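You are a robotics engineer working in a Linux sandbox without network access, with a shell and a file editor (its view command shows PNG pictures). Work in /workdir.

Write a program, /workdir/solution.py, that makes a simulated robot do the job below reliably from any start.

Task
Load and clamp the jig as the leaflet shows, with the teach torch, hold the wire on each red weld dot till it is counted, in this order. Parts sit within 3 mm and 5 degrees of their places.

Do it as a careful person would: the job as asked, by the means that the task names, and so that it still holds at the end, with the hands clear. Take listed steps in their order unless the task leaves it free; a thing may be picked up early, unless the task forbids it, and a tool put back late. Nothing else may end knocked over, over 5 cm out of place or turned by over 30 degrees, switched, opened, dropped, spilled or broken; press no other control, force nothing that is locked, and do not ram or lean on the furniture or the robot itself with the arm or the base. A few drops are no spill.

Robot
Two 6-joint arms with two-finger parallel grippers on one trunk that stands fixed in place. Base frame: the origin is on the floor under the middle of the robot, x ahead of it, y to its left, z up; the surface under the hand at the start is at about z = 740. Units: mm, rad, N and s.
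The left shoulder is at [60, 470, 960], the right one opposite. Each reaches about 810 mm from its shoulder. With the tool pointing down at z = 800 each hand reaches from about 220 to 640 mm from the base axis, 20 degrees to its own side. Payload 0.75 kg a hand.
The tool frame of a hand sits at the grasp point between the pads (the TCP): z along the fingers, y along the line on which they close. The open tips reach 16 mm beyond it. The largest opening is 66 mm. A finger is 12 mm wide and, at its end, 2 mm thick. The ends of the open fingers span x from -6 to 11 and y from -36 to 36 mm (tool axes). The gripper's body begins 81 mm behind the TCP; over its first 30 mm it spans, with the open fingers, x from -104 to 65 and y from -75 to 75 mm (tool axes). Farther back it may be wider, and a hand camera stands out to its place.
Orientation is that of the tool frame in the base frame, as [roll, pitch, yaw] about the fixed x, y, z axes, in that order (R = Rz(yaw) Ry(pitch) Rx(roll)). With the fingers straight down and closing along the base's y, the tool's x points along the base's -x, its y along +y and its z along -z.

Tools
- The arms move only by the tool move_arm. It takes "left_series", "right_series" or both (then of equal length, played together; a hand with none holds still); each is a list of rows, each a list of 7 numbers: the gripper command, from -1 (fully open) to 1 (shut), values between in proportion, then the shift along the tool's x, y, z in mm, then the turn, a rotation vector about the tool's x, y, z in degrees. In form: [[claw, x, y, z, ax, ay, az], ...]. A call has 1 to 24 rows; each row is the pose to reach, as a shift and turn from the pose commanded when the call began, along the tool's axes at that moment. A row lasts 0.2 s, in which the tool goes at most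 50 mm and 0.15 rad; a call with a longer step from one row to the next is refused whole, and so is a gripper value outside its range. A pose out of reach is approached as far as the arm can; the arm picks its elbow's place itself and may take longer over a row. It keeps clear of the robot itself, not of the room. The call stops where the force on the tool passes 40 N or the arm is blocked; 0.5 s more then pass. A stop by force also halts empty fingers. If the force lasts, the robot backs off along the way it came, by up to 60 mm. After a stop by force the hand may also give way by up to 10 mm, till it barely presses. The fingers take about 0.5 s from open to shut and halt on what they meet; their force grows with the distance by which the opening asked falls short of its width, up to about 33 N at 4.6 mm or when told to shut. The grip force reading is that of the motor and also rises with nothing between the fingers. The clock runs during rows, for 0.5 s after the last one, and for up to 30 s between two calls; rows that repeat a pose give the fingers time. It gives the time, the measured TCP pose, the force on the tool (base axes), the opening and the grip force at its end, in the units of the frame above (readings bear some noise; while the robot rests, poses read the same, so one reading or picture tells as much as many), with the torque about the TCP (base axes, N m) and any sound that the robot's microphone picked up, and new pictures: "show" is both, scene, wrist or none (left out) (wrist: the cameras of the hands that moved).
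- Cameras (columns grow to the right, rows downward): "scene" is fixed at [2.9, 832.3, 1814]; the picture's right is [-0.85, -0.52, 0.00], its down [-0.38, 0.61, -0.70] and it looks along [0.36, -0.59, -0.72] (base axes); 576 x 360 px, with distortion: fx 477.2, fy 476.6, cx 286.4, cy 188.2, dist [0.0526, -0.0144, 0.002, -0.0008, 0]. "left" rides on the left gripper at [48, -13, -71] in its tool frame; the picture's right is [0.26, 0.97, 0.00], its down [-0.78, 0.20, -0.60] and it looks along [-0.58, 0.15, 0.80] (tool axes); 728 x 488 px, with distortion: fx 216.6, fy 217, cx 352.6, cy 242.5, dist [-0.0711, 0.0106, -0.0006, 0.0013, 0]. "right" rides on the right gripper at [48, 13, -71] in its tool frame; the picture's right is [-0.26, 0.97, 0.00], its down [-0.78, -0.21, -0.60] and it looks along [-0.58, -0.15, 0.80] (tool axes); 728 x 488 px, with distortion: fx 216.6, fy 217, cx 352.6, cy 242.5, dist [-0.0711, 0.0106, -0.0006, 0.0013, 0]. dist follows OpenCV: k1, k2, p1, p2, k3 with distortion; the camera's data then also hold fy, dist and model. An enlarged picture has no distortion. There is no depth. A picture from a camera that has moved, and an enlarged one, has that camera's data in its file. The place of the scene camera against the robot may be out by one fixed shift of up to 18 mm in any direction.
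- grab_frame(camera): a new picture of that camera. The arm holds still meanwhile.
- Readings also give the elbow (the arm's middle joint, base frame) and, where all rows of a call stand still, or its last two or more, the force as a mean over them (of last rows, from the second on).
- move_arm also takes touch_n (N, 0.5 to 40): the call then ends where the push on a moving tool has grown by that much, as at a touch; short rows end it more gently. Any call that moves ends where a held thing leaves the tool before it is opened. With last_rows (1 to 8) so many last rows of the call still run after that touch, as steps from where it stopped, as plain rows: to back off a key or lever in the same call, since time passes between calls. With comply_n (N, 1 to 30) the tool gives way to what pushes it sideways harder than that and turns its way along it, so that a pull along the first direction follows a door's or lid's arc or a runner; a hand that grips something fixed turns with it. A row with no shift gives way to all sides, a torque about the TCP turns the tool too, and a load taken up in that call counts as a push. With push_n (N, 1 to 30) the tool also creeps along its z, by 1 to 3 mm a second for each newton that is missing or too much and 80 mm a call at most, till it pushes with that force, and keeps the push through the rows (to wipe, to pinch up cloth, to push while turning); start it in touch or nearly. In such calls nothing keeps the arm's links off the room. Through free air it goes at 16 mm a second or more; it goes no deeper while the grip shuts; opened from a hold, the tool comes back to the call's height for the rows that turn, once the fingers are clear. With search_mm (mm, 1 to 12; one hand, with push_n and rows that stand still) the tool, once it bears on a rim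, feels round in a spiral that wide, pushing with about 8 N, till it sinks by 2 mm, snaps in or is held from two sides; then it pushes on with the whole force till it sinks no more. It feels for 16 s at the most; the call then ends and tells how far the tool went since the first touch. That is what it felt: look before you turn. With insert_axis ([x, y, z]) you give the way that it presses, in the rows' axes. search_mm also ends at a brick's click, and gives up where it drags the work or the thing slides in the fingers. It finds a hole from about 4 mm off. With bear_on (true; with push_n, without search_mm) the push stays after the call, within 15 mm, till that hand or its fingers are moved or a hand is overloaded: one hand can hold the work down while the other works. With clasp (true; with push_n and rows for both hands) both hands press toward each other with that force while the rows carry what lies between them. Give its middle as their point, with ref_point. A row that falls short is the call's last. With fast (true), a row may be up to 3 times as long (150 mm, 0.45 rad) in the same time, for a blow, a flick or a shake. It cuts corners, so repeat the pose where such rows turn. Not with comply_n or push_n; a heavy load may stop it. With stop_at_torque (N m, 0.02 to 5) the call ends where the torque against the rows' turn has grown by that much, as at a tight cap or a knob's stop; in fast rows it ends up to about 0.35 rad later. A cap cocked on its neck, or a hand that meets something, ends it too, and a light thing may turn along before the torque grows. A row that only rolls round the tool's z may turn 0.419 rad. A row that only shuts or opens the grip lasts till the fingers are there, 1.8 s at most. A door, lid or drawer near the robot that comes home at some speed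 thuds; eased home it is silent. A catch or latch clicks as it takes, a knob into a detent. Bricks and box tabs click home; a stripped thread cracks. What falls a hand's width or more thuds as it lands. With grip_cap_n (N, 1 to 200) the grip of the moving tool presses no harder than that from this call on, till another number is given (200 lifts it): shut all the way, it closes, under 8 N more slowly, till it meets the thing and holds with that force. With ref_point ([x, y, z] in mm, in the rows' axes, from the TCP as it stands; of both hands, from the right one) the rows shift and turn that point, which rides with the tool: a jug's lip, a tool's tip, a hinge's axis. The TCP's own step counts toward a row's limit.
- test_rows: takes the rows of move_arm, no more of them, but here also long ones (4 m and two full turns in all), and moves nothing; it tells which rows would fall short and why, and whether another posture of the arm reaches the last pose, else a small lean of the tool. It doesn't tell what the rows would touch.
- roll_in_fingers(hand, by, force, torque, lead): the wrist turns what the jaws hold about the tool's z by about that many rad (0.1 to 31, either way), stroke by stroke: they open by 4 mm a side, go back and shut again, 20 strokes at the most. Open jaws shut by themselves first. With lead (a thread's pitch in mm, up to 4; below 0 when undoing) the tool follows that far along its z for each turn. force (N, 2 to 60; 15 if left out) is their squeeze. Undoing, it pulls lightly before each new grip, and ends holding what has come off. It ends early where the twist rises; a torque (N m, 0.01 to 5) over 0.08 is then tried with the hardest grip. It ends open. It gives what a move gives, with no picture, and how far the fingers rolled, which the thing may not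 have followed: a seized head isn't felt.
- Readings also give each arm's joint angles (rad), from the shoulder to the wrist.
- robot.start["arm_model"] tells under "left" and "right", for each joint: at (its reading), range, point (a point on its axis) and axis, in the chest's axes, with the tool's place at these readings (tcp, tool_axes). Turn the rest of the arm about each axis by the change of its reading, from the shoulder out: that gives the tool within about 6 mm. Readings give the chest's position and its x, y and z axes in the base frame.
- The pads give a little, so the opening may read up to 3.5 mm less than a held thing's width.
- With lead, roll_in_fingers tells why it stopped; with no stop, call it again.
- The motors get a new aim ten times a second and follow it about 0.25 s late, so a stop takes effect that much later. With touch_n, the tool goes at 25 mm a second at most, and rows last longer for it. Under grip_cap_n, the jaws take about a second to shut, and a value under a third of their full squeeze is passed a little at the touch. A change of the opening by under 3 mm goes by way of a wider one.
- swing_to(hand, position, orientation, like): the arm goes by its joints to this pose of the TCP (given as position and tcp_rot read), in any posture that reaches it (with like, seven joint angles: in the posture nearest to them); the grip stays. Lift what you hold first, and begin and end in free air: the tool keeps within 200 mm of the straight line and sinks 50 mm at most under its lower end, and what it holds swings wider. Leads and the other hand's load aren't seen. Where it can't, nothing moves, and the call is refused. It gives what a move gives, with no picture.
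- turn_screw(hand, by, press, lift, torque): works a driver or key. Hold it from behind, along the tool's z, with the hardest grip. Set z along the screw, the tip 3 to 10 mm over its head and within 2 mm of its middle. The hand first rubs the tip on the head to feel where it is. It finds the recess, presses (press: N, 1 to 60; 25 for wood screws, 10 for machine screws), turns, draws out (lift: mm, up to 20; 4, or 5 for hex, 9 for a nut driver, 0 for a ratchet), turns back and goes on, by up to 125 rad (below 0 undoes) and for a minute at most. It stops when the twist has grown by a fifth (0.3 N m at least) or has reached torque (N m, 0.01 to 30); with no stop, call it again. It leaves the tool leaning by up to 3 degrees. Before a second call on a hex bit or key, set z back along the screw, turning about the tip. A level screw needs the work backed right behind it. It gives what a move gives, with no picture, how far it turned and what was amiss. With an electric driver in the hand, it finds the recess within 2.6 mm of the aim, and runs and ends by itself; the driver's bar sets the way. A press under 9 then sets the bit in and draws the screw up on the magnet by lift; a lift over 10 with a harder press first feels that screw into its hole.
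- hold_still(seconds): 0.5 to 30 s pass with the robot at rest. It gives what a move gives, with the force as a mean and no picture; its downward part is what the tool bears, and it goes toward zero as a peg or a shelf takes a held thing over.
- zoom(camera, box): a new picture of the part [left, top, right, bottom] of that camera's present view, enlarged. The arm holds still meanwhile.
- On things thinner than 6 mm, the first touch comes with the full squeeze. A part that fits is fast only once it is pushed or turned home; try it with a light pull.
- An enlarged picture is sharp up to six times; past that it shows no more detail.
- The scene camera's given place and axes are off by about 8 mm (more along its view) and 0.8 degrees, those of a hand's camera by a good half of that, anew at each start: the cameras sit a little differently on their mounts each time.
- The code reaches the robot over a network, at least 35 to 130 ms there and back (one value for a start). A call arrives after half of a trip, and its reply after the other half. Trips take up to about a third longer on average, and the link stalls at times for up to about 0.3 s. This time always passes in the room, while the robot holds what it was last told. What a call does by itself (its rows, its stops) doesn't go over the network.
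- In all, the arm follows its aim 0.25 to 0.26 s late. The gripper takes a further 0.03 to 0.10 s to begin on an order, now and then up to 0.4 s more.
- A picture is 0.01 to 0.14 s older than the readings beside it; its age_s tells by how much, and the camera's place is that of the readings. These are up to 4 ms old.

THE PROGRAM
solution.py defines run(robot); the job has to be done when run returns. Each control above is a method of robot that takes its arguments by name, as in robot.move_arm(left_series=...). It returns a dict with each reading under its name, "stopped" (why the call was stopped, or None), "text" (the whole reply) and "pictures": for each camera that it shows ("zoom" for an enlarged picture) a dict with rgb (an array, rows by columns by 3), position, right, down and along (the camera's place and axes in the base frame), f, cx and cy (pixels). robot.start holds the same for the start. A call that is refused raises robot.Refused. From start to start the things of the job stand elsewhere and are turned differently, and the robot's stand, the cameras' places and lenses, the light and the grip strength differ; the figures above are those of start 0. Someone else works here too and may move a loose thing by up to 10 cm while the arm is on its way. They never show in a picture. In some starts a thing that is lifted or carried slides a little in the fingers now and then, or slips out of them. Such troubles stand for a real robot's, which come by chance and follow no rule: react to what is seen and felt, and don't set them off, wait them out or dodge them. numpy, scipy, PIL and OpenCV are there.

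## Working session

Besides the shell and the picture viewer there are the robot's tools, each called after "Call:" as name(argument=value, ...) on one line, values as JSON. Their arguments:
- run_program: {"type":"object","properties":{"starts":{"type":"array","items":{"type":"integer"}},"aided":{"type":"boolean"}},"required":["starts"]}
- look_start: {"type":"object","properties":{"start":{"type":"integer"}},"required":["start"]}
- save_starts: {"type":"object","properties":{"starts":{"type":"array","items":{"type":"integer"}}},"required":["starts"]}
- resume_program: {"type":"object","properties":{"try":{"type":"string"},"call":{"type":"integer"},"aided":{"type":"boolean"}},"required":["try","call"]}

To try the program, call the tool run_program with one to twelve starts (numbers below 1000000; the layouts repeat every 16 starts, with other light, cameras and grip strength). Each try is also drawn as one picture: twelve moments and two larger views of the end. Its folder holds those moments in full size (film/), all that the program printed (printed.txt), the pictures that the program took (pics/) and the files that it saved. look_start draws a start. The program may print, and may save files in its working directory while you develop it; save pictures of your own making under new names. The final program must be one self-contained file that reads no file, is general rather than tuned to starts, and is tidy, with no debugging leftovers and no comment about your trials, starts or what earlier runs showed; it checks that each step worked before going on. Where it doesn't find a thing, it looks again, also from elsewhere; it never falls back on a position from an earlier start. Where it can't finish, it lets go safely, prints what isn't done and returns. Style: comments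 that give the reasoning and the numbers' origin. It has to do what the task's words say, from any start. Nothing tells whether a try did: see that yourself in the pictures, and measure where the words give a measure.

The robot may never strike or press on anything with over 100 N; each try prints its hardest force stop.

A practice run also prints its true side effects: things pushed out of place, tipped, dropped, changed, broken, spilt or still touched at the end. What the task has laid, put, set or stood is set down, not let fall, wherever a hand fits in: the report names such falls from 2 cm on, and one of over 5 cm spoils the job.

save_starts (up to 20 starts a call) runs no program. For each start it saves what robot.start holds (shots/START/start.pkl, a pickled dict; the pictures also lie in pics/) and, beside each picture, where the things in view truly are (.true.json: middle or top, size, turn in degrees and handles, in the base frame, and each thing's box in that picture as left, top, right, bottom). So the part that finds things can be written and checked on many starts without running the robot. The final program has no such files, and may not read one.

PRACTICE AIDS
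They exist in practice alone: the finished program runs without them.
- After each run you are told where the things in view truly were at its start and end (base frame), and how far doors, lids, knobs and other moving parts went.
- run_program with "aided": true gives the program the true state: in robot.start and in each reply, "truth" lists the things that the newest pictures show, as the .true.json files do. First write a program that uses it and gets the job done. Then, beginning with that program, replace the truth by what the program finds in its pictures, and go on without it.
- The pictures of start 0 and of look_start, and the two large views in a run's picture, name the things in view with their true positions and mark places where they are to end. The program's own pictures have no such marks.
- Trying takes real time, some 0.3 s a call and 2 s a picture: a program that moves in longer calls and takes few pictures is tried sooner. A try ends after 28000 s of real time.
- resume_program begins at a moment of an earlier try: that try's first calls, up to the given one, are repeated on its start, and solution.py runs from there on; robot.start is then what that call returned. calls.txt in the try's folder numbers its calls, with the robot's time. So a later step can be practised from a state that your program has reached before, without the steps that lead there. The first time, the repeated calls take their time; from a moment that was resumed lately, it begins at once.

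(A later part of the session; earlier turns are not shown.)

```bash
cd /workdir; cat src/p4_parts.py
```

```text
# ------------------------------------------------------------------ recognising parts

SURE = 0.55  # the share of support that shows a part; a wrong outline gets about a third
# Pale things that are no parts; the last are the plate's bolts and label, and the rack's screws.
DECOYS = [TEACH_UNIT, *CLAMP_BASES, *[turned([(7, 0), (7, 4)]).moved(shift(*bolt)) for bolt in BOLTS],
          box((-118, -88), (62, 150), (PLATE, PLATE + 1), spacing=20),
          *[box((x - 7, x + 7), (-242, -227), (TABLE, TABLE + 7)) for x in (-175, 155)]]


def rested(kind, pose):
    """The nearest pose in which a part rests on the bench or on the plate, or hangs in a hole."""
    rest = max(kind.rests, key=lambda rest: rest[2, :3] @ pose[2, :3])
    level = PLATE if JIG_PLATE.distance(np.r_[pose[:2, 3], TABLE + 8]) < 0 else TABLE
    if kind in PEGS and rest is kind.rests[0] and length(PEG_HOLES[:, :2] - pose[:2, 3]).min() < 8:
        level = FRAME + kind.low[2]
    return shift(*pose[:2, 3], level) @ turn('z', heading((pose @ inverse(rest))[:3, 0])) @ rest


def levelled(kind, pose):
    """A peg looks the same however it is spun. When it leans, its y is kept level."""
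    if kind in PEGS and 10 < tilt(pose[:3, 2]) < 170:
        return shift(*pose[:3, 3]) @ turn('z', heading(pose[:3, 2])) @ turn('y', tilt(pose[:3, 2]))
    return pose


def distance_between(kind, one, other):
    """How far a part's ends are apart in two poses; for a bar, those of its top face."""
    ends = [(0, 0, 0), (0, 0, kind.high[2])] if kind in PEGS else [kind.high * (x, 0, 1) for x in (-1, 1)]
    return min(length(carry(one @ spin, ends) - carry(other, ends)).max() for spin in kind.spins)


def colour_votes(view, kind):
    """From -1 to 1 for each pixel: whether it has the colour of this kind of part's top.

    The wood's red is the measure of the light. A pin's blue passes its red by 0.65 of that or more,
    the rack's by 0.25. Steel seen from above is a grey of 0.9 or more, all else of less than 0.75.
    """
    red, _, blue = np.moveaxis(view.rgb, 2, 0)
    light = np.median(np.r_[red[(blue < 0.8 * red) & (blue > 0.3 * red) & (red > 60)], 160])
    excess = (blue - red) / light - 0.45 if kind is PIN else (1.5 * view.rgb.min(2) - 0.5 * view.rgb.max(2)) / light - 0.75
    return np.float32(np.clip(excess / 0.12, -1, 1))


def colour_map(view, kind, known):
    """The votes in 2 mm cells at the height of a bar's top, with 0 for all that is hidden or known."""
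    votes, covered = colour_votes(view, kind), np.zeros(view.rgb.shape[:2], np.uint8)
    for solid in view.hand + known + DECOYS:
        ahead = solid.points[unit(solid.points - view.eye) @ view.pose[:3, 2] > 0.3]
        if len(ahead):
            cv2.fillConvexPoly(covered, cv2.convexHull(np.int32(view.project(ahead).round())), 1)
    votes[cv2.dilate(covered, np.ones((3, 3))) > 0] = 0
    points = combinations(np.arange(-250, 320, 2), np.arange(-640, 640, 2), [TABLE + 25]).T.reshape(285, 640, 3)
    return sample(votes, view.project(points)) * (view.frames(points) & (tilt(unit(view.eye - points)) < 66)), points


def contrast(votes, inside, *outsides):
    """For each cell, from -1 to 1, how far the votes are for the area inside and against the others."""
    kernel = 0.65 * inside / inside.sum() - 0.35 * np.mean([outside / outside.sum() for outside in outsides], 0)
    scores = cv2.filter2D(votes, -1, np.float32(kernel), borderType=cv2.BORDER_CONSTANT)
    scores[:22] = 0  # the pale floor shows beside the front edge of the bench
    return scores


def peg_suspects(view, kind, known):
    """Points on the sight lines of patches like a peg's head, or like the glint along a fallen bush."""
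    votes, points = colour_map(view, kind, known)
    x, y = np.mgrid[-24:25:2, -24:25:2]
    radius = np.hypot(x, y)
    scores = [contrast(votes, radius < 9, abs(radius - 19) < 4)]
    for way in circle(16)[:8] if kind is BUSH else []:
        across = abs(y * way[0] - x * way[1])
        scores.append(contrast(votes, (across < 3) & (radius < 14), (across > 9) & (radius < 20), radius > 22) - 0.2)
    return [points[[i], j] for i, j in peaks(np.max(scores, 0), 9, 0.42)[:8]]


def bar_suspects(view, kind, known):
    """The ends of strips of a bar's size: pale inside, and not so beside them or beyond their ends."""
    votes, points = colour_map(view, kind, known)
    half, ways, scores = kind.high[0], circle(90)[:45], []
    x, y = np.mgrid[-half // 2 - 13:half // 2 + 14, -half // 2 - 13:half // 2 + 14] * 2
    for way in ways:
        along, across = abs(x * way[0] + y * way[1]) - half, abs(y * way[0] - x * way[1])
        scores.append(contrast(votes, (along < 0) & (across < 11), (along < 0) & (abs(across - 19) < 4),
                               (abs(along - 14) < 6) & (across < 10)))
    best = np.argmax(scores, 0)
    return [points[i, j] + np.outer((-half, half), ways[best[i, j]])
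            for i, j in peaks(np.max(scores, 0), 10, 0.5 if kind is RAIL else 0.6)[:6]]


def peg_poses(kind, eye, ends):
    """Poses with the coloured patch on this sight line: first in every rest, then propped up."""
    upright, lying, inverted = kind.rests

    def on_line(rest, yaw, level):
        pose = shift(z=level) @ turn('z', yaw) @ rest
        anchor = carry(pose, (0, 0, 11 if kind is PIN or rest is upright else -3))
        return shift(*eye + (ends[0] - eye) * (eye - anchor)[2] / (eye - ends[0])[2] - anchor) @ pose

    ways = [(upright, 0), (inverted, 0)] + [(lying, yaw) for yaw in range(0, 360, 15)]
    poses = [on_line(*way, level) for way in ways for level in (TABLE, PLATE, PLATE + 12, FRAME)]
    poses.append(on_line(upright, 0, FRAME + kind.low[2]))
    yield [pose for pose in poses if abs(rested(kind, pose) - pose).max() < 1] or poses[:2]
    yield poses + [on_line(shift(z=-carry(turn('y', lean), kind.points)[:, 2].min()) @ turn('y', lean), yaw, level)
                   for lean in (25, 50, 115) for yaw in range(0, 360, 30) for level in (TABLE, PLATE)]


def bar_poses(kind, eye, ends):
    """Poses with the top's ends on these sight lines: on the bench, then propped up, then also rolled."""
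    def on_lines(levels, roll):
        a, b = eye + (ends - eye) * ((eye[2] - 25 - np.array(levels)) / (eye - ends)[:, 2])[:, None]
        top = shift(*(a + b) / 2) @ turn('z', heading(b - a)) @ turn('y', tilt(unit(b - a)) - 90)
        return top @ turn('x', roll) @ shift(z=-12.5)

    yield on_lines((TABLE, TABLE), 0) @ shift(*combinations((-14, 0, 14), (-10, 0, 10)))
    for rolls in ([0], [-25, 25]):
        yield [on_lines(levels, roll) for levels in TABLE + combinations(*[range(0, 61, 15)] * 2).T for roll in rolls]


def best_fit(view, kind, poses, others):
    """The best match of a part that lies within a centimetre or so of one of these poses."""
    size = np.degrees(1 / np.maximum(length(kind.corners[:, None] * (1 - np.eye(3))).max(0), 25))  # per mm

    def on_level(pose, rough):
        return measure(view, kind, pose, others, shift(*pose[:3, 3]), sigmas(3.5, 3.5, 2, 0.6, 0.6, 2.5 * size[2]), rough)

    ranked = sorted((on_level(pose, True) for pose in poses), key=lambda fit: -fit.evidence)
    best = max((on_level(fit.pose, False) for fit in ranked[:4]), key=lambda fit: fit.evidence)
    askew = measure(view, kind, best.pose, others, best.pose, sigmas(3, 3, 3, *3 * size))
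    if askew.evidence > best.evidence + 3 + 0.15 * abs(best.evidence):
        best = askew
    best.pose = levelled(kind, best.pose)
    return best


def face_signs(view, kind, pose, others):
    """Whether a bar's face z has red marks, and whether it has holes: 1, -1, or 0 if that does not show.

    A mark has four times as much red as green; a hole is a fifth as bright as the face, if that is lit.
    """
    def strips(middles, half):
        for middle in middles:
            points = carry(pose, combinations(middle + np.arange(-half, half + 1), range(-2, 3), [12.5]).T)
            shown = view.shows(points, others) & (unit(view.eye - points) @ pose[:3, 2] > 0.4)
            if shown.mean() > 0.8:
                yield sample(view.rgb, view.project(points[shown])).T

    marks = [np.mean(red > 2 * green + 10) for red, green, _ in strips((-36.5, 36.5), 7)]
    holes = [np.mean(blue < 0.6 * np.percentile(blue, 80)) for _, _, blue in strips((-82, 82) if kind is RAIL else [0], 14)]
    return [np.sign(max(shares, default=0.15) - 0.15) for shares in (marks, holes if pose[2, 2] > 0.6 else [])]


def told_apart(view, kinds, pose, others):
    """The kind of a part and its pose: which tube it is and how a bar is rolled shows only on its faces.

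    Where they leave a doubt, the earlier of these kinds has the claim, and so has the pose as it is.
    """
    if kinds[0] in PEGS:
        return kinds[0], pose
    rolled = pose @ turn('x', [0, 90, 180, 270])
    marks, holes = np.array([face_signs(view, kinds[0], face, others) for face in rolled]).T
    kind, k = max(itertools.product([*kinds, *TUBES] if kinds[0] in TUBES else kinds, range(4)),
                  key=lambda way: holes @ np.roll((1, -1, 1, -1), way[1]) + 3 * marks[way[1]] * (way[0] is MARKED))
    return kind, rolled[k]


def settled(view, kind, pose, rest):
    """A picture tells a part's distance only to a twentieth; its resting on something tells it better."""
    middle = kind.solids[0].high * (0, 0, kind in PEGS)
    sight = carry(pose, middle) - view.eye
    stretch = (carry(rest, middle) - view.eye)[2] / sight[2] - 1
    rest = shift(*carry(pose, middle) + sight * stretch - carry(rest, middle)) @ rest
    likely = abs(stretch) < 0.025 + 4 / length(sight) and distance_between(kind, shift(*sight * stretch) @ pose, rest) < 4
    return rest if likely else pose


def could_be_rail(view, pose, others):
    """Whether what looks like a tube may go on: beyond an end is neither bare bench nor another thing."""
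    votes = colour_votes(view, RAIL)
    for end in (-1, 1):
        strip = carry(pose, combinations(end * np.arange(58, 150, 5), (-7, 7), [11]).T)
        bare = view.shows(strip, others) & (sample(votes, view.project(strip)) < -0.5)
        if bare.sum() < 6 and min(solid.distance(strip).min() for solid in others) > -3:
            return True
    return False


def is_whole(view, kind, fit, others):
    """Whether a match is of a whole part, and not of a piece of some other thing."""
    if fit.share < SURE or len(fit.contour) < 20:
        return False
    body = kind.solids[0].moved(fit.pose)
    shown = view.shows(body.points[body.points[:, 2] > body.points[:, 2].mean()], others).mean()
    if kind in PEGS:
        return shown > 0.6
    beyond = fit.contour[:, 0, 0] / (kind.high[0] - 0.5)
    ends = [np.mean(fit.support[end]) for end in (beyond > 1, beyond < -1) if end.sum() > 3]
    unmarked = kind in TUBES and face_signs(view, kind, fit.pose, others)[0] < 1
    if unmarked and (len(ends) < 2 or could_be_rail(view, fit.pose, others)):
        return False
    return shown > 0.6 and min(ends, default=0) > 0.4


def identify(view, kinds, ends, others, thorough):
    """The part of one of these kinds that a suspect is, or None. Propped-up ones take long to try."""
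    fits = []
    for poses in (peg_poses if kinds[0] in PEGS else bar_poses)(kinds[0], view.eye, ends):
        fits += [best_fit(view, kind, poses, others) for kind in kinds]
        fit = max(fits, key=lambda fit: fit.evidence)
        if fit.share > 0.75 or not thorough:
            break
    kind, pose = told_apart(view, kinds, fit.pose, others)
    if kind in BARS:
        fit = best_fit(view, kind, [pose], others)
    pose = settled(view, kind, fit.pose, rested(kind, fit.pose))
    return Thing(kind, pose) if is_whole(view, kind, fit, others) else None


def is_gone(view, part, others):
    """Whether the place of a part's top is in plain view and lacks its colour."""
    body = part.solids[0]
    top = body.points[body.points[:, 2] > body.high[2] - 3]
    top = 0.7 * top + 0.3 * top.mean(0)
    near = length(part.place - view.eye) < 320 and tilt(unit(view.eye - part.place)) < 50
    return near and view.shows(top, others).all() and sample(colour_votes(view, part.kind), view.project(top)).max() < -0.5
```

```bash
cd /workdir; cat src/p7_cell.py src/p8_load.py
```

```text
# ------------------------------------------------------------------ the robot at the bench

PARKED = {'left': np.array([-80.0, -15, 115, 0, 80, 0]), 'right': np.array([80.0, -15, 115, 0, 80, 0])}
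STAND = box((-250, 165), (-700, 700), (780, 826), spacing=200)  # under the arms, in the robot's frame
FOREARM = box((-30, 30), (-35, 35), (-200, 100), spacing=25)  # in the frame of the forearm's roll
SIDES = [(0, 0), (-0.6, 0.3), (0.2, -0.6), (0.2, 0.6)]  # to look from, in mm aside per mm of height


class Cell:
    """The two arms, and what is known of the things on the bench."""

    def __init__(self, robot):
        self.robot = robot
        self.arms = [Arm(robot, name) for name in SHOULDERS]
        self.levers = [Thing(LEVER, lever_pose(quadrant, LEVER_OPEN)) for quadrant in QUADRANTS]
        self.torch = Thing(TORCH, TORCH_AT_REST)
        self.leaflet = Thing(LEAFLET, shift(245, 205, TABLE))  # give or take 60 mm, till it is seen
        self.stand, self.parts = STAND, []
        self.scene = View(robot.start['pictures']['scene'])

    def loose(self, *but):
        but += tuple(arm.held for arm in self.arms)
        return [solid for thing in [*self.levers, self.torch, self.leaflet, *self.parts] if thing not in but
                for solid in thing.solids]

    def obstacles(self, *but):
        return [*FIXED, self.stand, *self.loose(*but)]

    def enlarge(self, camera, view, points):
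        """A new picture, from where `view` was taken, that these points fill, or with 0.25 mm a pixel."""
        pixels = view.project(points)
        finest = 0.25 * view.focal[0] / carry(inverse(view.pose), points)[:, 2].mean()
        scale = np.clip(max(finest, *np.ptp(pixels, axis=0) / view.size), 1 / 6, 0.9)
        half = view.size * scale / 2
        middle = np.clip((pixels.min(0) + pixels.max(0)) / 2, half, view.size - half)
        reply = self.robot.zoom(camera=camera, box=np.r_[middle - half, middle + half].astype(int).tolist())
        close = View(reply['pictures']['zoom'])
        close.pose, close.hand = view.pose, view.hand
        return close

    def find_jig(self):
        """Draw the arms out of the scene camera's way, and put everything into the jig's frame."""
        for arm in self.arms:
            arm.take_command()
        for inward in (1, 0, 0.5):
            for arm in self.arms:
                waist, *folded = PARKED[arm.name]
                arm.follow(subdivide([arm.q, np.r_[arm.q[0], folded], np.r_[inward * waist, folded]]))
            self.scene = View(self.robot.grab_frame(camera='scene')['pictures']['scene'])
            given = self.scene.pose
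            for jig in jig_guesses(self.scene):
                self.scene.pose = inverse(jig) @ given
                close = self.enlarge('scene', self.scene, box((-170, 170), (-260, 200), (TABLE, 800)).points)
                if locate_camera(close, self.loose(), sigmas(10, 10, 12, 0.8, 0.8, 0.8)):
                    # The jig stands square to the robot. At this distance the camera's given place
                    # is far better than its given axes, so the place alone ties the two frames.
                    base = shift(*(close.pose - given)[:2, 3])
                    self.scene.pose, self.stand = close.pose, STAND.moved(base)
                    for arm in self.arms:
                        arm.shoulder = base @ arm.shoulder
                    self.leaflet.put(measure(self.scene, LEAFLET, self.leaflet.pose, [], self.leaflet.pose,
                                             sigmas(20, 30, 2, 0.3, 0.5, 4)).pose)
                    return
        raise Trouble('the scene camera does not show the jig')

    def route(self, arm, goal):
        """The lowest way over the bench that leaves 18 mm of room, else the roomiest."""
        obstacles, body = self.obstacles(), arm.solids

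        def room(path):
            path = np.array(path)
            return min(clearance(moved(body, pose) + [FOREARM.moved(arm.shoulder @ forearm)], obstacles)
                       for pose, forearm in zip(arm.pose_at(path), link_poses(path)[3]))

        def climb(q, height):
            pose = arm.pose_at(q)
            rise = max(0, height - min(solid.low[2] for solid in moved(body, pose)))
            inward = unit(arm.shoulder[:2, 3] - pose[:2, 3])
            tops = [np.clip(arm.joints_for(shift(*way * rise, rise) @ pose), LOWEST, HIGHEST)
                    for way in (inward * 0.15, -pose[:2, 2], inward)]
            return max(tops, key=lambda top: min(8, room(subdivide([q, top]))))

        routes = []
        for height in (825, 865, 900, 960, 1040):  # over pins, clamps, the torch and the leaflet
            tops = [climb(arm.q, height), climb(goal, height)]
            routes.append((room(subdivide(tops, 0.7)), -height, [*tops, goal]))
            if routes[-1][0] >= 18:
                break
        gap, _, corners = max(routes)
        if gap < 3:
            raise Trouble('there is no free way for the %s arm' % arm.name)
        return corners

    def travel(self, arm, goal):
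        """Go to these joint angles. Only one arm is over the bench at a time."""
        if goal is not PARKED[arm.name]:
            self.park(*[other for other in self.arms if other is not arm])
        goal = np.clip(goal, LOWEST, HIGHEST)
        for tries in range(8):
            # Where shoulder and elbow turn against each other in a stretched arm, their friction
            # alone can read as 40 N and stop the call.
            corners = [arm.q] + self.route(arm, goal)
            if arm.follow(subdivide(in_hops(corners), 0.5) if tries else subdivide(corners)):
                if abs(arm.q - goal).max() < 3:
                    return
                arm.take_command()  # friction explains no such miss
        raise Trouble('the %s arm does not get through: %s' % (arm.name, arm.reply['stopped']))

    def park(self, *arms):
        for arm in arms:
            if abs(arm.q - PARKED[arm.name]).max() > 6:
                self.travel(arm, PARKED[arm.name])

    def look(self, arm):
        arm.send([arm.aim], show='wrist')
        view = View(arm.reply['pictures'][arm.name])
        arm.calibrate(view, self.loose())
        return view

    def look_at(self, arm, spot, distance=300, side=(0, 0)):
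        """Look at a spot from above, or from as far to one side (mm per mm of height) as the arm can."""
        azimuth, lean, roll = combinations(range(0, 360, 20), range(0, 61, 12), range(0, 360, 30))
        sights = shift(*spot) @ turn('z', azimuth) @ turn('y', 180 + lean) @ turn('z', roll) @ shift(z=-distance)
        # The middle of the camera's free view, over the fingertips, is 20 degrees off the tool's z.
        tools = sights @ turn('y', 20) @ shift(*-arm.mount[:3, 3])
        joints = arm.joints_for(tools)
        costs = strain(joints) + 6 * length(sights[:, :3, 2] + unit(np.r_[side, 1])) + length(joints - arm.q) / 200
        arm.opening = arm.opening if arm.held else 66
        for i in np.argsort(costs)[:np.isfinite(costs).sum()]:
            if clearance(moved(arm.solids, tools[i]), self.obstacles()) > 18:
                self.travel(arm, joints[i])
                break
        return self.look(arm)

    def first_look(self, arm):
        """Look at the jig from one side after another, till a picture has calibrated the arm."""
        for side in SIDES:
            view = self.look_at(arm, (0, 0, PLATE), 300, side)
            if arm.errors.any():
                return view
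        raise Trouble('the %s hand camera does not show the jig' % arm.name)

    def nearest_arm(self, place):
        return min(self.arms, key=lambda arm: length(arm.shoulder[:2, 3] - place[:2]))

    def close_up(self, arm, view, kind, pose):
        return self.enlarge(arm.name, view, carry(pose, kind.corners + 15 * np.sign(kind.corners)))

    def missing(self, kind):
        return sum(slot[0] is kind for slot in SLOTS) > sum(part.kind is kind for part in self.parts)

    def spot_parts(self, arm, view, thorough):
        """Add the missing parts that a picture suggests and an enlarged one bears out."""
        closes = []
        for group in ([RAIL], TUBES, [PIN], [BUSH]):
            find = bar_suspects if group[0] in BARS else peg_suspects
            # The end of a half-hidden bar can pass for a bush, so bushes give way to bars.
            doubted = [part for part in self.parts if part.kind is BUSH and not part.done and group[0] in BARS]
            for ends in find(view, group[0], self.loose(*doubted)) if any(map(self.missing, group)) else []:
                kinds, beneath = list(filter(self.missing, group)), view.on_level([view.project(ends.mean(0))], TABLE + 8)
                known = [solid for part in self.parts if part not in doubted for solid in part.solids]
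                if not kinds or not view.shows(beneath, known).all():
                    continue
                around = np.concatenate([circle(8) * 36 + end for end in ends])
                if not any(close.frames(around).all() for close in closes):
                    closes.append(self.enlarge(arm.name, view, around))
                close = next((close for close in closes if close.frames(around).all()), closes[-1])
                found = identify(close, kinds, ends, self.obstacles(*doubted), thorough)
                if found and clearance(found.bulk, self.obstacles(*doubted)) > -5:
                    self.parts = [found] + [part for part in self.parts
                                            if part not in doubted or clearance(part.solids, found.solids) > -3]

    def survey(self, kinds, looks, near=None):
        """Look over the bench, first near a given place, till no part of these kinds is missing."""
        spots = [(0, -330), (0, 330), (160, -160), (-150, -150), (0, 0), (150, 100), (0, -480), (-150, 200), (0, 520)]
        if near is not None:
            spots = sorted([near[:2], *spots], key=lambda spot: length(near[:2] - spot))
        for (i, spot), (j, side) in sorted(itertools.product(enumerate(spots), enumerate(SIDES)),
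                                           key=lambda way: way[0][0] + way[1][0] * (6 if near is None else 1.5))[:looks]:
            if any(map(self.missing, kinds)):
                arm = self.nearest_arm(spot)
                self.spot_parts(arm, self.look_at(arm, (*spot, PLATE), 230 if j else 300, side), j or near is not None)


# ------------------------------------------------------------------ loading the jig

# How far over its seat a part's lowest point is level with what it has to get into.
ENTRY = {RAIL: 14, MARKED: 25, PLAIN: 25, PIN: 37, BUSH: 24}


def examine(cell, arm, part, in_slot=False):
    """Measure a part from close by, or forget it if it is not about where it was."""
    view, kind, before = cell.look(arm), part.kind, part.pose
    close = cell.close_up(arm, view, kind, before)
    yaws = (0, -8, 8) if kind in PEGS and before[2, 2] < 0.9 else [0]
    others = cell.obstacles(part)
    fit = best_fit(close, kind, shift(*part.place) @ turn('z', yaws) @ shift(*-part.place) @ before, others)
    seen_kind, seen = told_apart(close, [kind], fit.pose, others)
    enough = SURE - 0.05
    if kind in PEGS or not in_slot:
        seen = settled(close, kind, seen, before if in_slot else rested(kind, seen))
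        # A weak match will do where it bears out what is expected; an empty hole gets under 0.25.
        enough = 0.3 if distance_between(kind, seen, before) < 3 else enough
    there = seen_kind is kind and fit.share > enough
    cell.parts = [other for other in cell.parts if (
        there if other is part else other.done or not is_gone(view, other, cell.obstacles(other)))]
    if there:
        part.put(min(seen @ kind.spins, key=lambda pose: abs(pose - before).sum()))
    cell.spot_parts(arm, view, not there)
    if not there:
        raise Trouble('the %s is not where it was' % kind.name)


def find_again(cell, part, slots):
    """Forget a part and search for it, last of all in the slot that it was bound for."""
    kind, arm = part.kind, cell.nearest_arm(part.place)
    cell.parts = [other for other in cell.parts if other is not part]
    cell.survey([kind], 8, part.place)
    # A peg that has dropped into its hole does not stand out from the frame by its colour.
    if kind in PEGS and slots and cell.missing(kind):
        close = cell.close_up(arm, cell.look_at(arm, slots[0][:3, 3], 200), kind, slots[0])
        cell.parts += filter(None, [identify(close, [kind], carry(slots[0], [(0, 0, 11)]), cell.obstacles(), False)])


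def fit_held(view, kind, pose, pads, others):
    """A held thing can slide along the pads and swing between them; a peg can also twist.

    But mostly it stays, and a loose fit is easily misled: so each looser one has to be clearly better.
    """
    def fit_near(pose, rough):
        return measure(view, kind, pose, others, pads, sigmas(2.5, 0.5, 3, 2, 2.5, 1), rough)

    fit, loose = measure(view, kind, pose, others, pads, sigmas(*[0.3] * 6)), fit_near(pose, False)
    if loose.share > fit.share + (0.07 if kind in PEGS else 0.02):
        fit = loose
    if fit.share < 0.65:
        swing, other = combinations(range(-90, 91, 9), range(-2, 3))
        slips = turn('y', swing) @ (turn('z', 12 * other) if kind in PEGS else shift(x=9 * other))
        ranked = sorted((fit_near(pose, True) for pose in pads @ slips @ inverse(pads) @ pose),
                        key=lambda rough: -rough.evidence)
        slipped = max((fit_near(rough.pose, False) for rough in ranked[:3]), key=lambda fine: fine.evidence)
        if slipped.share > fit.share + 0.1:
            fit = slipped
    return fit


def check_grip(cell, arm):
    kind, view = arm.held.kind, cell.look(arm)
    fit = fit_held(cell.close_up(arm, view, kind, arm.load_pose), kind, arm.load_pose,
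                   arm.pose @ shift(*FINGER_TIPS), cell.obstacles())
    if fit.share > 0.45:
        arm.grip = inverse(fit.pose) @ arm.pose
    arm.held.put(arm.load_pose)


def roomy_opening(pose, width, obstacles):
    """The opening that leaves the fingers as much room inside as outside, up to 9 mm a side."""
    return max(width + np.arange(5, 19), key=lambda opening: min(
        (opening - width) / 2, clearance(moved(finger_pair(FINGER, opening), pose), obstacles) + 1))


def grasp(arm, pose, width, obstacles, squeeze=FULL_SQUEEZE):
    """Come down round a thing from above, and shut the fingers on it."""
    arm.open(roomy_opening(pose, width, obstacles))
    arm.reach(shift(z=25) @ pose, (1.5, 5))
    arm.reach(pose, (1, 1.8))
    arm.open(0, squeeze)
    # The pads give by up to 3.5 mm, and a thing held askew is wider.
    if not 0.7 * width < arm.gap < 1.35 * width:
        raise Trouble('the fingers shut to %.0f mm instead of %.0f' % (arm.gap, width))


def rise(arm, height):
    """Straight up; the shoulder's friction swallows some of a first try."""
    top = shift(z=height) @ arm.pose
    for _ in range(3):
        arm.slide(top)
        if arm.miss(top)[1] > -5:
            return


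def hover(cell, arm, tool):
    """Go over a grasp, as low as the wide open hand is free."""
    above = next(pose for pose in shift(z=range(45, 400, 10)) @ tool if hand_gap(pose, 66, cell.obstacles()) > 8)
    arm.opening = 66
    cell.travel(arm, arm.joints_for(above))


def approach(cell, arm, part, tool):
    """Look at a part from over a grasp. Gives how it has moved, or None if that calls for a new plan."""
    planned = part.pose
    hover(cell, arm, tool)
    examine(cell, arm, part)
    return part.pose @ inverse(planned) if distance_between(part.kind, part.pose, planned) < 7 else None


def pick(cell, move):
    """Take a part up, unless the place where it is now seen calls for a new plan."""
    arm, part = move.arm, move.part
    change = approach(cell, arm, part, move.source @ move.grip)
    if change is None:
        return False
    tool, obstacles = change @ move.source @ move.grip, cell.obstacles(part)
    drag = min(ways_out(part, obstacles), key=lambda drag: length(drag[:3, 3]) / 10
               + min(50, crowding(drag @ tool, move.width, obstacles)) + min(100, reach_cost(arm, drag @ tool[None])))
    if not within_range(arm.joints_for(np.array([tool, drag @ tool]))).all():
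        return False
    grasp(arm, tool, move.width, obstacles)
    arm.take(part, change @ move.source)
    if drag[:2, 3].any():
        arm.reach(shift(z=1) @ drag @ tool, (3, 5))
    rise(arm, 45)
    return True


def draw_out(cell, part):
    """Stroke a part that no hand can get round toward where there is more room, and find it again."""
    arm, first, last = plan_drag(cell.arms, part, cell.obstacles(part))
    change = approach(cell, arm, part, first)
    if change is not None:
        arm.open(0)
        arm.reach(shift(z=10) @ change @ first, (1, 2))
        arm.slide(change @ first, 4, free=False)
        arm.follow(arm.line(change @ first, change @ last, 2.5), free=False)
        rise(arm, 50)
        find_again(cell, part, [])


def enter(arm, move, side):
    """Bring a part's lowest points a centimetre into its slot."""
    kind = move.part.kind
    ends = [kind.low * (x, 0, 1) for x in ((-1, 1) if kind in BARS else [0])]
    ends, level = carry(inverse(arm.grip), ends), shift(z=ENTRY[kind] - 3 * (kind in PEGS)) @ move.target
    if kind in (MARKED, PLAIN):
        # A tube has 1 mm of play between the rails, less than the arm can aim. So one end goes in
        # first, well short of its rail, and is pushed against it; then the other end fits.
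        edge = shift(side * kind.high[0], move.target[1, 3], FRAME)
        above, *steps = [edge @ shift(side * x, 0, z) @ turn('y', side * pitch) @ inverse(edge) @ level
                         for x, z, pitch in ((-4, 4, 7), (-4, -6, 7), (3, -6, 7), (3, -11, 0))]
    else:
        above, *steps = shift(z=[4, -10]) @ level
    arm.reach(above @ arm.grip, (0.8, 2.2), ends)
    for step in steps:
        arm.slide(step @ arm.grip, 2.5, free=False)


def put(cell, move, side):
    """Set the held part down and let go. False, with it still in hand, if it does not get there."""
    arm, part, kind = move.arm, move.part, move.part.kind
    entry = ENTRY[kind] * move.in_jig
    cell.travel(arm, arm.joints_for(shift(z=entry + 30) @ move.target @ arm.grip))
    for _ in range(3):
        arm.slide(shift(z=entry + 15) @ move.target @ arm.grip)
        believed = arm.load_pose
        check_grip(cell, arm)
        tool = move.target @ arm.grip
        if np.isinf(reach_cost(arm, tool[None])) or hand_gap(shift(z=3) @ tool, move.width + 3, cell.obstacles()) < -1:
            return False
        if distance_between(kind, believed, arm.load_pose) < 5:
            break
    if move.in_jig:
        enter(arm, move, side)
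        check_grip(cell, arm)
        height = part.place[2] - move.target[2, 3]
        if height > entry - 5 - 3 * (kind in PEGS) or distance_between(kind, part.pose, shift(z=height) @ move.target) > 4:
            rise(arm, entry + 15 - height)
            return False
    else:
        arm.reach(shift(z=6) @ tool, (3, 2))
    tool = move.target @ arm.grip
    arm.slide(shift(z=-2.5) @ tool, 4, free=False)
    arm.let_go()
    arm.open(roomy_opening(tool, move.width, cell.obstacles(part)))
    part.put(shift(z=-3 * (move.in_jig and kind in PEGS)) @ move.target)
    rise(arm, 45)
    return True


def advance(cell, move, slots):
    """Make a carry toward the first of these slots, or to a free spot if there are none."""
    part = move.part
    if not (move.arm.held or pick(cell, move)):
        return
    for tries, side in enumerate((1, -1, 1, -1, 1)):
        if put(cell, move, side):
            if move.in_jig:
                examine(cell, move.arm, part, in_slot=True)
            return
        # After three tries a new grip is the better hope, so the part goes back on the bench.
        move = plan_move(cell.arms, part, slots if tries < 2 else [], cell.obstacles())
        if not move:
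            break
    raise Trouble('the %s cannot be set down' % part.kind.name)


def sits(part, slot):
    """The task allows 3 mm. An end that has not dropped home is 5 mm up or more, on a stop's slope."""
    return length(part.place - slot[:3, 3]) < 2.8 and distance_between(part.kind, part.pose, slot) < 4


def in_the_way(part):
    """Whether a part is where the frame is to lie, or the fingers that lay it."""
    return clearance(part.solids, [box((-70, 70), (-130, 130), (PLATE, 850), spacing=10)]) < 14


def recover(cell):
    """After a trouble: set down what is still held, open the hand and lift it clear."""
    for arm in cell.arms:
        if arm.held:
            lowered = next(shift(z=-z) for z in range(0, 400, 2) if clearance(
                moved(arm.held.kind.solids, shift(z=-z) @ arm.load_pose)
                + moved(hand_solids(arm.gap), shift(z=-z) @ arm.pose), cell.obstacles()) < 1)
            arm.slide(lowered @ arm.pose, 4, free=False)
            arm.let_go()
        if hand_gap(arm.pose, arm.gap, cell.obstacles()) < 10:
            arm.open(max(arm.opening, arm.gap + 8 * (arm.opening == 0)))
            rise(arm, 50)


def next_move(cell, kind, slots):
    """The part to move next, its move if there is one, and the slots that it is bound for."""
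    loose = sorted((part for part in cell.parts if not part.done), key=lambda part: length(part.place - slots[0][:3, 3]))
    wishes = [(part, []) for part in loose if part.kind is not kind and in_the_way(part)]
    wishes = wishes or [(part, slots) for part in loose if part.kind is kind]
    first = wishes[0][0]
    if clearance(first.solids, moved(kind.solids, slots[0])) < 10:
        wishes = wishes[:1]
    wishes += [(part, []) for part in loose if part is not first and clearance(part.solids, first.solids, 30) < 30]
    for part, places in wishes:
        move = plan_move(cell.arms, part, places, cell.obstacles(part))
        if move:
            return part, move, places
    return first, None, []


def fill(cell, kind, slots):
    """Get a part of this kind into the first slot. Each round does one carry, as the pictures call for."""
    trouble = 'it does not come to sit right'
    for _ in range(24):
        if all(part.done for part in cell.parts if part.kind is kind):
            cell.survey([kind], 30)
        spare = [part for part in cell.parts if part.kind is kind and not part.done]
        if not spare:
            raise Trouble('no picture shows the next %s' % kind.name)
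        for part in spare:
            if sits(part, slots[0]):
                part.done = True
                part.put(slots[0])
                return
        part, move, places = next_move(cell, kind, slots)
        try:
            if move:
                advance(cell, move, places)
            else:
                draw_out(cell, part)
        except Trouble as error:
            trouble = error
            print('Trying again: %s.' % error)
            recover(cell)
            find_again(cell, part, places)
    raise Trouble('a %s is not loaded: %s' % (kind.name, trouble))


def load_jig(cell):
    for arm in cell.arms:
        cell.spot_parts(arm, cell.first_look(arm), False)
    cell.survey(BARS + PEGS, 20)
    for k, (kind, slot) in enumerate(SLOTS):
        # The near rail's slot is a good place for the far rail to change hands.
        fill(cell, kind, [slot] + [pose for other, pose in SLOTS[k + 1:] if other is kind is RAIL])
```

```bash
cd /workdir; cat src/p6_plan.py
```

```text
# ------------------------------------------------------------------ planning

def hold(along, height, lean, deep=0.0, skew=0.0):
    """The tool's pose, leaning about y and skewed about itself, its tips `deep` beyond (along, 0, height)."""
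    return shift(along, 0, height) @ turn('y', 180 + lean) @ turn('z', skew) @ shift(z=deep) @ shift(*-FINGER_TIPS)


def holds_of(kind):
    """The ways to hold a kind of part: the tool's poses in its frame, its widths there, their costs."""
    leans = np.array([0, 10, 20, 28, 35, 42, 48, 55])
    if kind in BARS:
        offsets = range(-75, 76, 15) if kind is RAIL else (-25, -10, 0, 10, 25)
        roll, along, lean = combinations((0, 90, 180, 270), offsets, np.union1d(leans, -leans))
        return turn('x', roll) @ hold(along, -3, lean), np.full(len(lean), 25), (along / 25) ** 2
    # By the head from any side; by the stem where a fallen peg's head is hemmed in.
    head, stem = kind.solids
    ways = [(max(7, head.high[2] / 2), lean, 2 * head.high[0], 0) for lean in (*leans, 65, 80, 95, 110)]
    ways += [(head.high[2] - 3.5, lean, 2 * head.high[0], 3) for lean in leans[3:]]  # for more reach
    ways += [(height, lean, 2 * stem.high[0], 2) for height in (-13, stem.low[2] + 7) for lean in (80, 95, 110, 130)]
    height, lean, width, cost = np.r_[ways, np.array(ways[1:]) * (1, -1, 1, 1)].T
    return hold(0, height, lean, 3.5), width, cost


def makeshift_holds(arms, kind, pose, obstacles):
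    """The six best of the shallow and skewed holds on a peg at this pose: by its head, or end to end."""
    height, lean, skew = combinations((kind.high[2] / 2, kind.high[2] - 3.5), range(-130, 131, 5), range(-30, 31, 15))
    spin, slope, askew, flip = combinations((0, 4, 8), (90, 98), (-15, 0, 15), (-90, 90))
    holds = np.r_[hold(0, height, lean, 1.2, skew),
                  turn('z', spin) @ hold(0, (kind.low[2] + kind.high[2]) / 2, slope, 0, askew + flip)]
    widths = np.r_[20 * np.cos(np.radians(skew)) + 12 * np.sin(np.radians(abs(skew))),
                   kind.high[2] - kind.low[2] + abs(askew) / 8]
    awkward = np.r_[3 + abs(skew) / 10 + 3 * (height > kind.high[2] / 2), 6 + abs(askew) / 5]
    tools = pose @ kind.spins @ holds[:, None]
    costs = np.min([reach_cost(arm, tools) for arm in arms], 0) + awkward[:, None]
    for h, s in np.argwhere(np.isfinite(costs)):
        costs[h, s] += crowding(tools[h, s], widths[h] + 8, obstacles)
    best = np.argsort(costs.min(1))[:6]
    return holds[best], widths[best], awkward[best]


def strain(q):
    """What a posture costs: nothing in mid-range, much near the limits, where moves get rough."""
    margins = np.minimum(q - LOWEST, HIGHEST - q)
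    cost = 7 * (np.maximum(1 - margins / (20, 8, 25, 30, 28, 15), 0) ** 2).sum(-1)
    return np.where((margins > (1, 0.4, 1, 3, 2, 3)).all(-1), cost, np.inf)


def reach_cost(arm, tools, lift=60):
    """What it costs an arm to grip or let go at these poses, and to lift straight up from them.

    The fingers have to close about level, and the less they lean the better.
    """
    lean = tilt(-tools[..., :3, 2])
    costs = np.where((abs(tools[..., 2, 1]) < 0.6) & (lean < 58),
                     (lean / 42) ** 2 + 10 * tools[..., 2, 1] ** 2, np.inf)
    fit = np.isfinite(costs)
    low, high = arm.joints_for(tools[fit]), arm.joints_for(shift(z=lift) @ tools[fit])
    costs[fit] += np.maximum(strain(low), strain(high)) + (abs(high - low).max(-1) / 25) ** 4
    return costs


def hand_gap(pose, opening, obstacles):
    """The hand's room at a pose. Its body is modelled more roughly than its fingers."""
    return clearance(moved(finger_pair(FINGER, opening), pose), obstacles,
                     clearance(moved(HAND_BODY, pose), obstacles) - 3)


def crowding(pose, opening, obstacles):
    """What the things around cost the hand, which comes and goes straight from above."""
    gap = hand_gap(pose, opening, obstacles)
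    return 12 / (gap + 1.5) - 12 / 18.5 if gap > 0.5 else np.inf


def free_spots(kind, rests, obstacles):
    """Poses in which a part can be left on the bench, and a cost for each one's lack of room."""
    obstacles = [solid for solid in obstacles if solid is not BENCH_TOP]
    # Only the strip in front of the jig is in easy reach of both hands, so it is searched more finely.
    places = shift(*np.c_[combinations(range(-195, -140, 15), range(-255, 256, 15)),
                          combinations(range(-165, 200, 36), range(-300, 460, 36))], TABLE)
    spots, gaps = [], []
    for rest in rests:
        yaws = range(0, 360, 30) if rest is not kind.rests[0] else range(0, 180, 30) if kind in BARS else [0]
        frames, corners = (places[:, None] @ turn('z', yaws)).reshape(-1, 4, 4), carry(rest, kind.corners)
        column = box(*zip(corners.min(0)[:2], corners.max(0)[:2]), (2, 140), spacing=12)
        edge = BENCH_TOP.low[0] + (12 if kind in PEGS else 4)  # a peg may roll
        spots += list(frames @ rest)
        gaps += [clearance([there], obstacles, min(25, there.low[0] - edge)) for there in map(column.moved, frames)]
    spots, gaps = np.array(spots), np.array(gaps)
    return spots[gaps > 8], 30 / gaps[gaps > 8]


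def ways_out(part, obstacles):
    """The shortest drag in each direction after which a part can go up: it may lie under a clamp's handle."""
    def gap(offset):
        return clearance(moved(part.bulk, shift(*offset)), [solid for solid in obstacles if solid is not BENCH_TOP], 4)

    def headroom(drag):
        return min(gap(drag + (0, 0, z)) for z in (12, 30, 50))

    drags, lying = [], min(2, gap((0, 0, 3)))
    for way in circle(8) if headroom(np.zeros(3)) < -1 else []:
        passed = itertools.takewhile(lambda drag: gap(drag + (0, 0, 3)) > lying - 0.5, np.outer(range(5, 95, 5), way))
        drags += itertools.islice((drag for drag in passed if headroom(drag) > 3), 1)
    return shift(*np.transpose(drags or [np.zeros(3)]))


class Move:
    """One carry: the arm, its grip on the part, and the part's poses before and after."""

    def __init__(self, part, arm, grip, width, source, target, in_jig, cost):
        self.part, self.arm, self.grip, self.width = part, arm, grip, width
        self.source, self.target, self.in_jig, self.cost = source, target, in_jig, cost


def plan_move(arms, part, slots, obstacles):
    """The next carry on a part's way to the first of these slots, or None if there is no way.

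    With no slots, the way ends anywhere on the bench. A bar that no hand reaches squarely is
    gripped as if it lay rolled a little, for so it will once the fingers have shut.
    """
    def easy(plan):
        tool = plan.source @ plan.grip
        return plan.arm.held or reach_cost(plan.arm, tool[None]) + crowding(tool, plan.width + 8, obstacles) < 7

    kind, holds, plans = part.kind, holds_of(part.kind), []
    sunk = max(0, TABLE - min(solid.low[2] for solid in part.solids))
    for roll in (0, 10, -10, 18, -18, 26, -26) if kind in BARS else [0]:
        pose = shift(z=sunk + abs(roll) / 8) @ part.pose @ turn('x', roll)
        plans += plans_from(pose, *holds, arms, part, slots, obstacles)
        if any(map(easy, plans)):
            break
    else:
        if kind in PEGS:
            holds = map(np.concatenate, zip(holds, makeshift_holds(arms, kind, pose, obstacles)))
            plans += plans_from(pose, *holds, arms, part, slots, obstacles)
    return min(plans, key=lambda plan: plan.cost, default=None)


def plans_from(pose, holds, widths, awkward, arms, part, slots, obstacles):
    """The first carries of the best ways with one carry, two, and so on till one way is cheap.

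    A way may lead over free spots or the other slots, where the part changes hands or grips. Costs
    are first those of reach alone; those of crowding, which take long to find, are added for the
    best way until that has them all.
    """
    kind = part.kind
    holder = [a for a, arm in enumerate(arms) if arm.held is part]
    for a in holder:
        holds, widths, awkward = np.r_[[arms[a].grip], holds], np.r_[arms[a].gap + 1, widths], np.r_[0, awkward]
    # A peg is let go just over its seat, so that the fingertips stay off the frame.
    poses = np.array([pose] + [shift(z=3 * (kind in PEGS)) @ slot for slot in slots])

    def reach_costs(poses):
        return np.array([[reach_cost(arm, pose @ kind.spins @ holds[:, None]) + awkward[:, None] / 2
                          for arm in arms] for pose in poses], np.float32)

    def cheapest(carries, tolls, goals):
        least = costs.min(-1)
        while True:
            to_go, choices = np.where(goals, tolls, np.inf), []
            for _ in range(carries):
                onward = least + to_go[:, None, None]
                totals = (least + onward.min(0)).reshape(len(poses), -1)
                choices.insert(0, (totals, onward.argmin(0)))
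                to_go = totals.min(1) + tolls
            if np.isinf(totals[0].min()):
                return None
            at, grasps = 0, []
            for options, ends in choices:
                way = np.unravel_index(options[at].argmin(), ends.shape)
                grasps += [(end, *way, costs[end][way].argmin()) for end in (at, ends[way])]
                at = ends[way]
            if known.issuperset(grasps):
                (_, a, h, s), (at, _, _, t) = grasps[:2]
                return Move(part, arms[a], holds[h], widths[h], pose @ kind.spins[s],
                            poses[at] @ kind.spins[t], at <= len(slots), totals[0].min())
            at, a, h, s = grasp = min(set(grasps) - known)
            opening = widths[h] + (5 if 0 < at <= len(slots) else 8)
            costs[grasp] += crowding(poses[at] @ kind.spins[s] @ holds[h], opening, obstacles)
            least[at, a, h] = costs[at, a, h].min()
            known.add(grasp)

    costs, known, plans = reach_costs(poses), set(), []
    costs[0] = np.maximum(costs[0], reach_costs(ways_out(part, obstacles) @ pose).min(0))
    for a in holder:
        costs[0], costs[0, a, 0, 0], known = np.inf, 0, {(0, a, 0, 0)}
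    tolls = np.r_[np.inf, np.where(np.arange(len(slots)), 7, 0)]
    if slots:
        plans.append(cheapest(1, tolls, np.arange(len(poses)) == 1))
    # A fallen peg may be laid down another way round; a rolled bar is righted by standing it on end.
    # A pin is too slender to be stood on its tip.
    fallen = (pose @ kind.spins)[:, 2, 2].max() < 0.85
    rests = [kind.rests[k] for k in ([1] if kind is PIN else [0] if not fallen else [0, 1] if kind is BUSH else [0, 4])]
    for carries in (2, 3, 4) if slots else (1, 2, 3):
        if np.isinf(costs[0]).all() or any(plan and plan.cost < 12 * carries - 17 for plan in plans):
            break
        if len(poses) == 1 + len(slots):
            spots, cramped = free_spots(kind, rests, obstacles)
            poses, costs = np.r_[poses, spots], np.r_[costs, reach_costs(spots)]
            tolls = np.r_[tolls, 5 + cramped + length(spots[:, :3, 3] - part.place) / 400]  # 5 a carry
        away = (length(poses[:, :3, 3] - part.place) > 60) & ((poses[:, 2, 2] > 0.9) | (kind in PEGS))
        plans.append(cheapest(carries, tolls, np.arange(len(poses)) == 1 if slots else away))
    return list(filter(None, plans))


def plan_drag(arms, part, obstacles):
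    """The arm, and its first and last pose, to roll or drag a part sideways under its shut fingertips."""
    k = 2 if part.kind in PEGS else 0
    homeward = min(((arm.shoulder[:3, 3] - part.place) * (1, 1, 0) for arm in arms), key=length)
    across = unit(homeward if abs(part.pose[2, k]) > 0.9 else np.cross(part.pose[:3, k], (0, 0, 1)))
    axis = part.place + np.outer(np.linspace(part.kind.low[k], part.kind.high[k], 8)[1:-1], part.pose[:3, k])
    crests = [column[np.min([solid.distance(column) for solid in part.solids], 0) < 0.5][-1]
              for column in axis[:, None] + np.outer(range(20), (0, 0, 1))]
    aside, lean, roll = combinations((-15, 0, 15), np.r_[0:31:10, 36:52:3], (-30, 0, 30, 150, 180, 210))
    for way in sorted((across, -across), key=lambda way: -clearance(
            moved(part.solids, shift(*25 * way + (0, 0, 30))), obstacles, 30)):
        strokes = []
        nearing = [arm for arm in arms if way @ unit(part.place - arm.shoulder[:3, 3]) < 0.2]
        for arm, crest in itertools.product(nearing, crests):
            tools = shift(*crest) @ turn('z', heading(crest - arm.shoulder[:3, 3]) + aside) @ hold(0, 0, -lean, 0, roll)
            tools = shift(z=5 * np.sin(np.radians(lean)) - 4) @ tools  # the tips' lower corner 4 mm deep
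            tools = np.stack([shift(*-4 * way) @ tools, shift(*30 * way) @ tools], 1)
            costs = reach_cost(arm, tools, 30).mean(1)
            for i in np.argsort(costs)[:min(40, np.isfinite(costs).sum())]:
                gap = min(hand_gap(tool, 0, obstacles) for tool in tools[i])
                strokes += [(costs[i] - 2 * min(gap, 5), arm, *tools[i])] * int(gap > -1.5)
        if strokes:
            return min(strokes, key=lambda stroke: stroke[0])[1:]
    raise Trouble('no hand can get at a %s' % part.kind.name)
```

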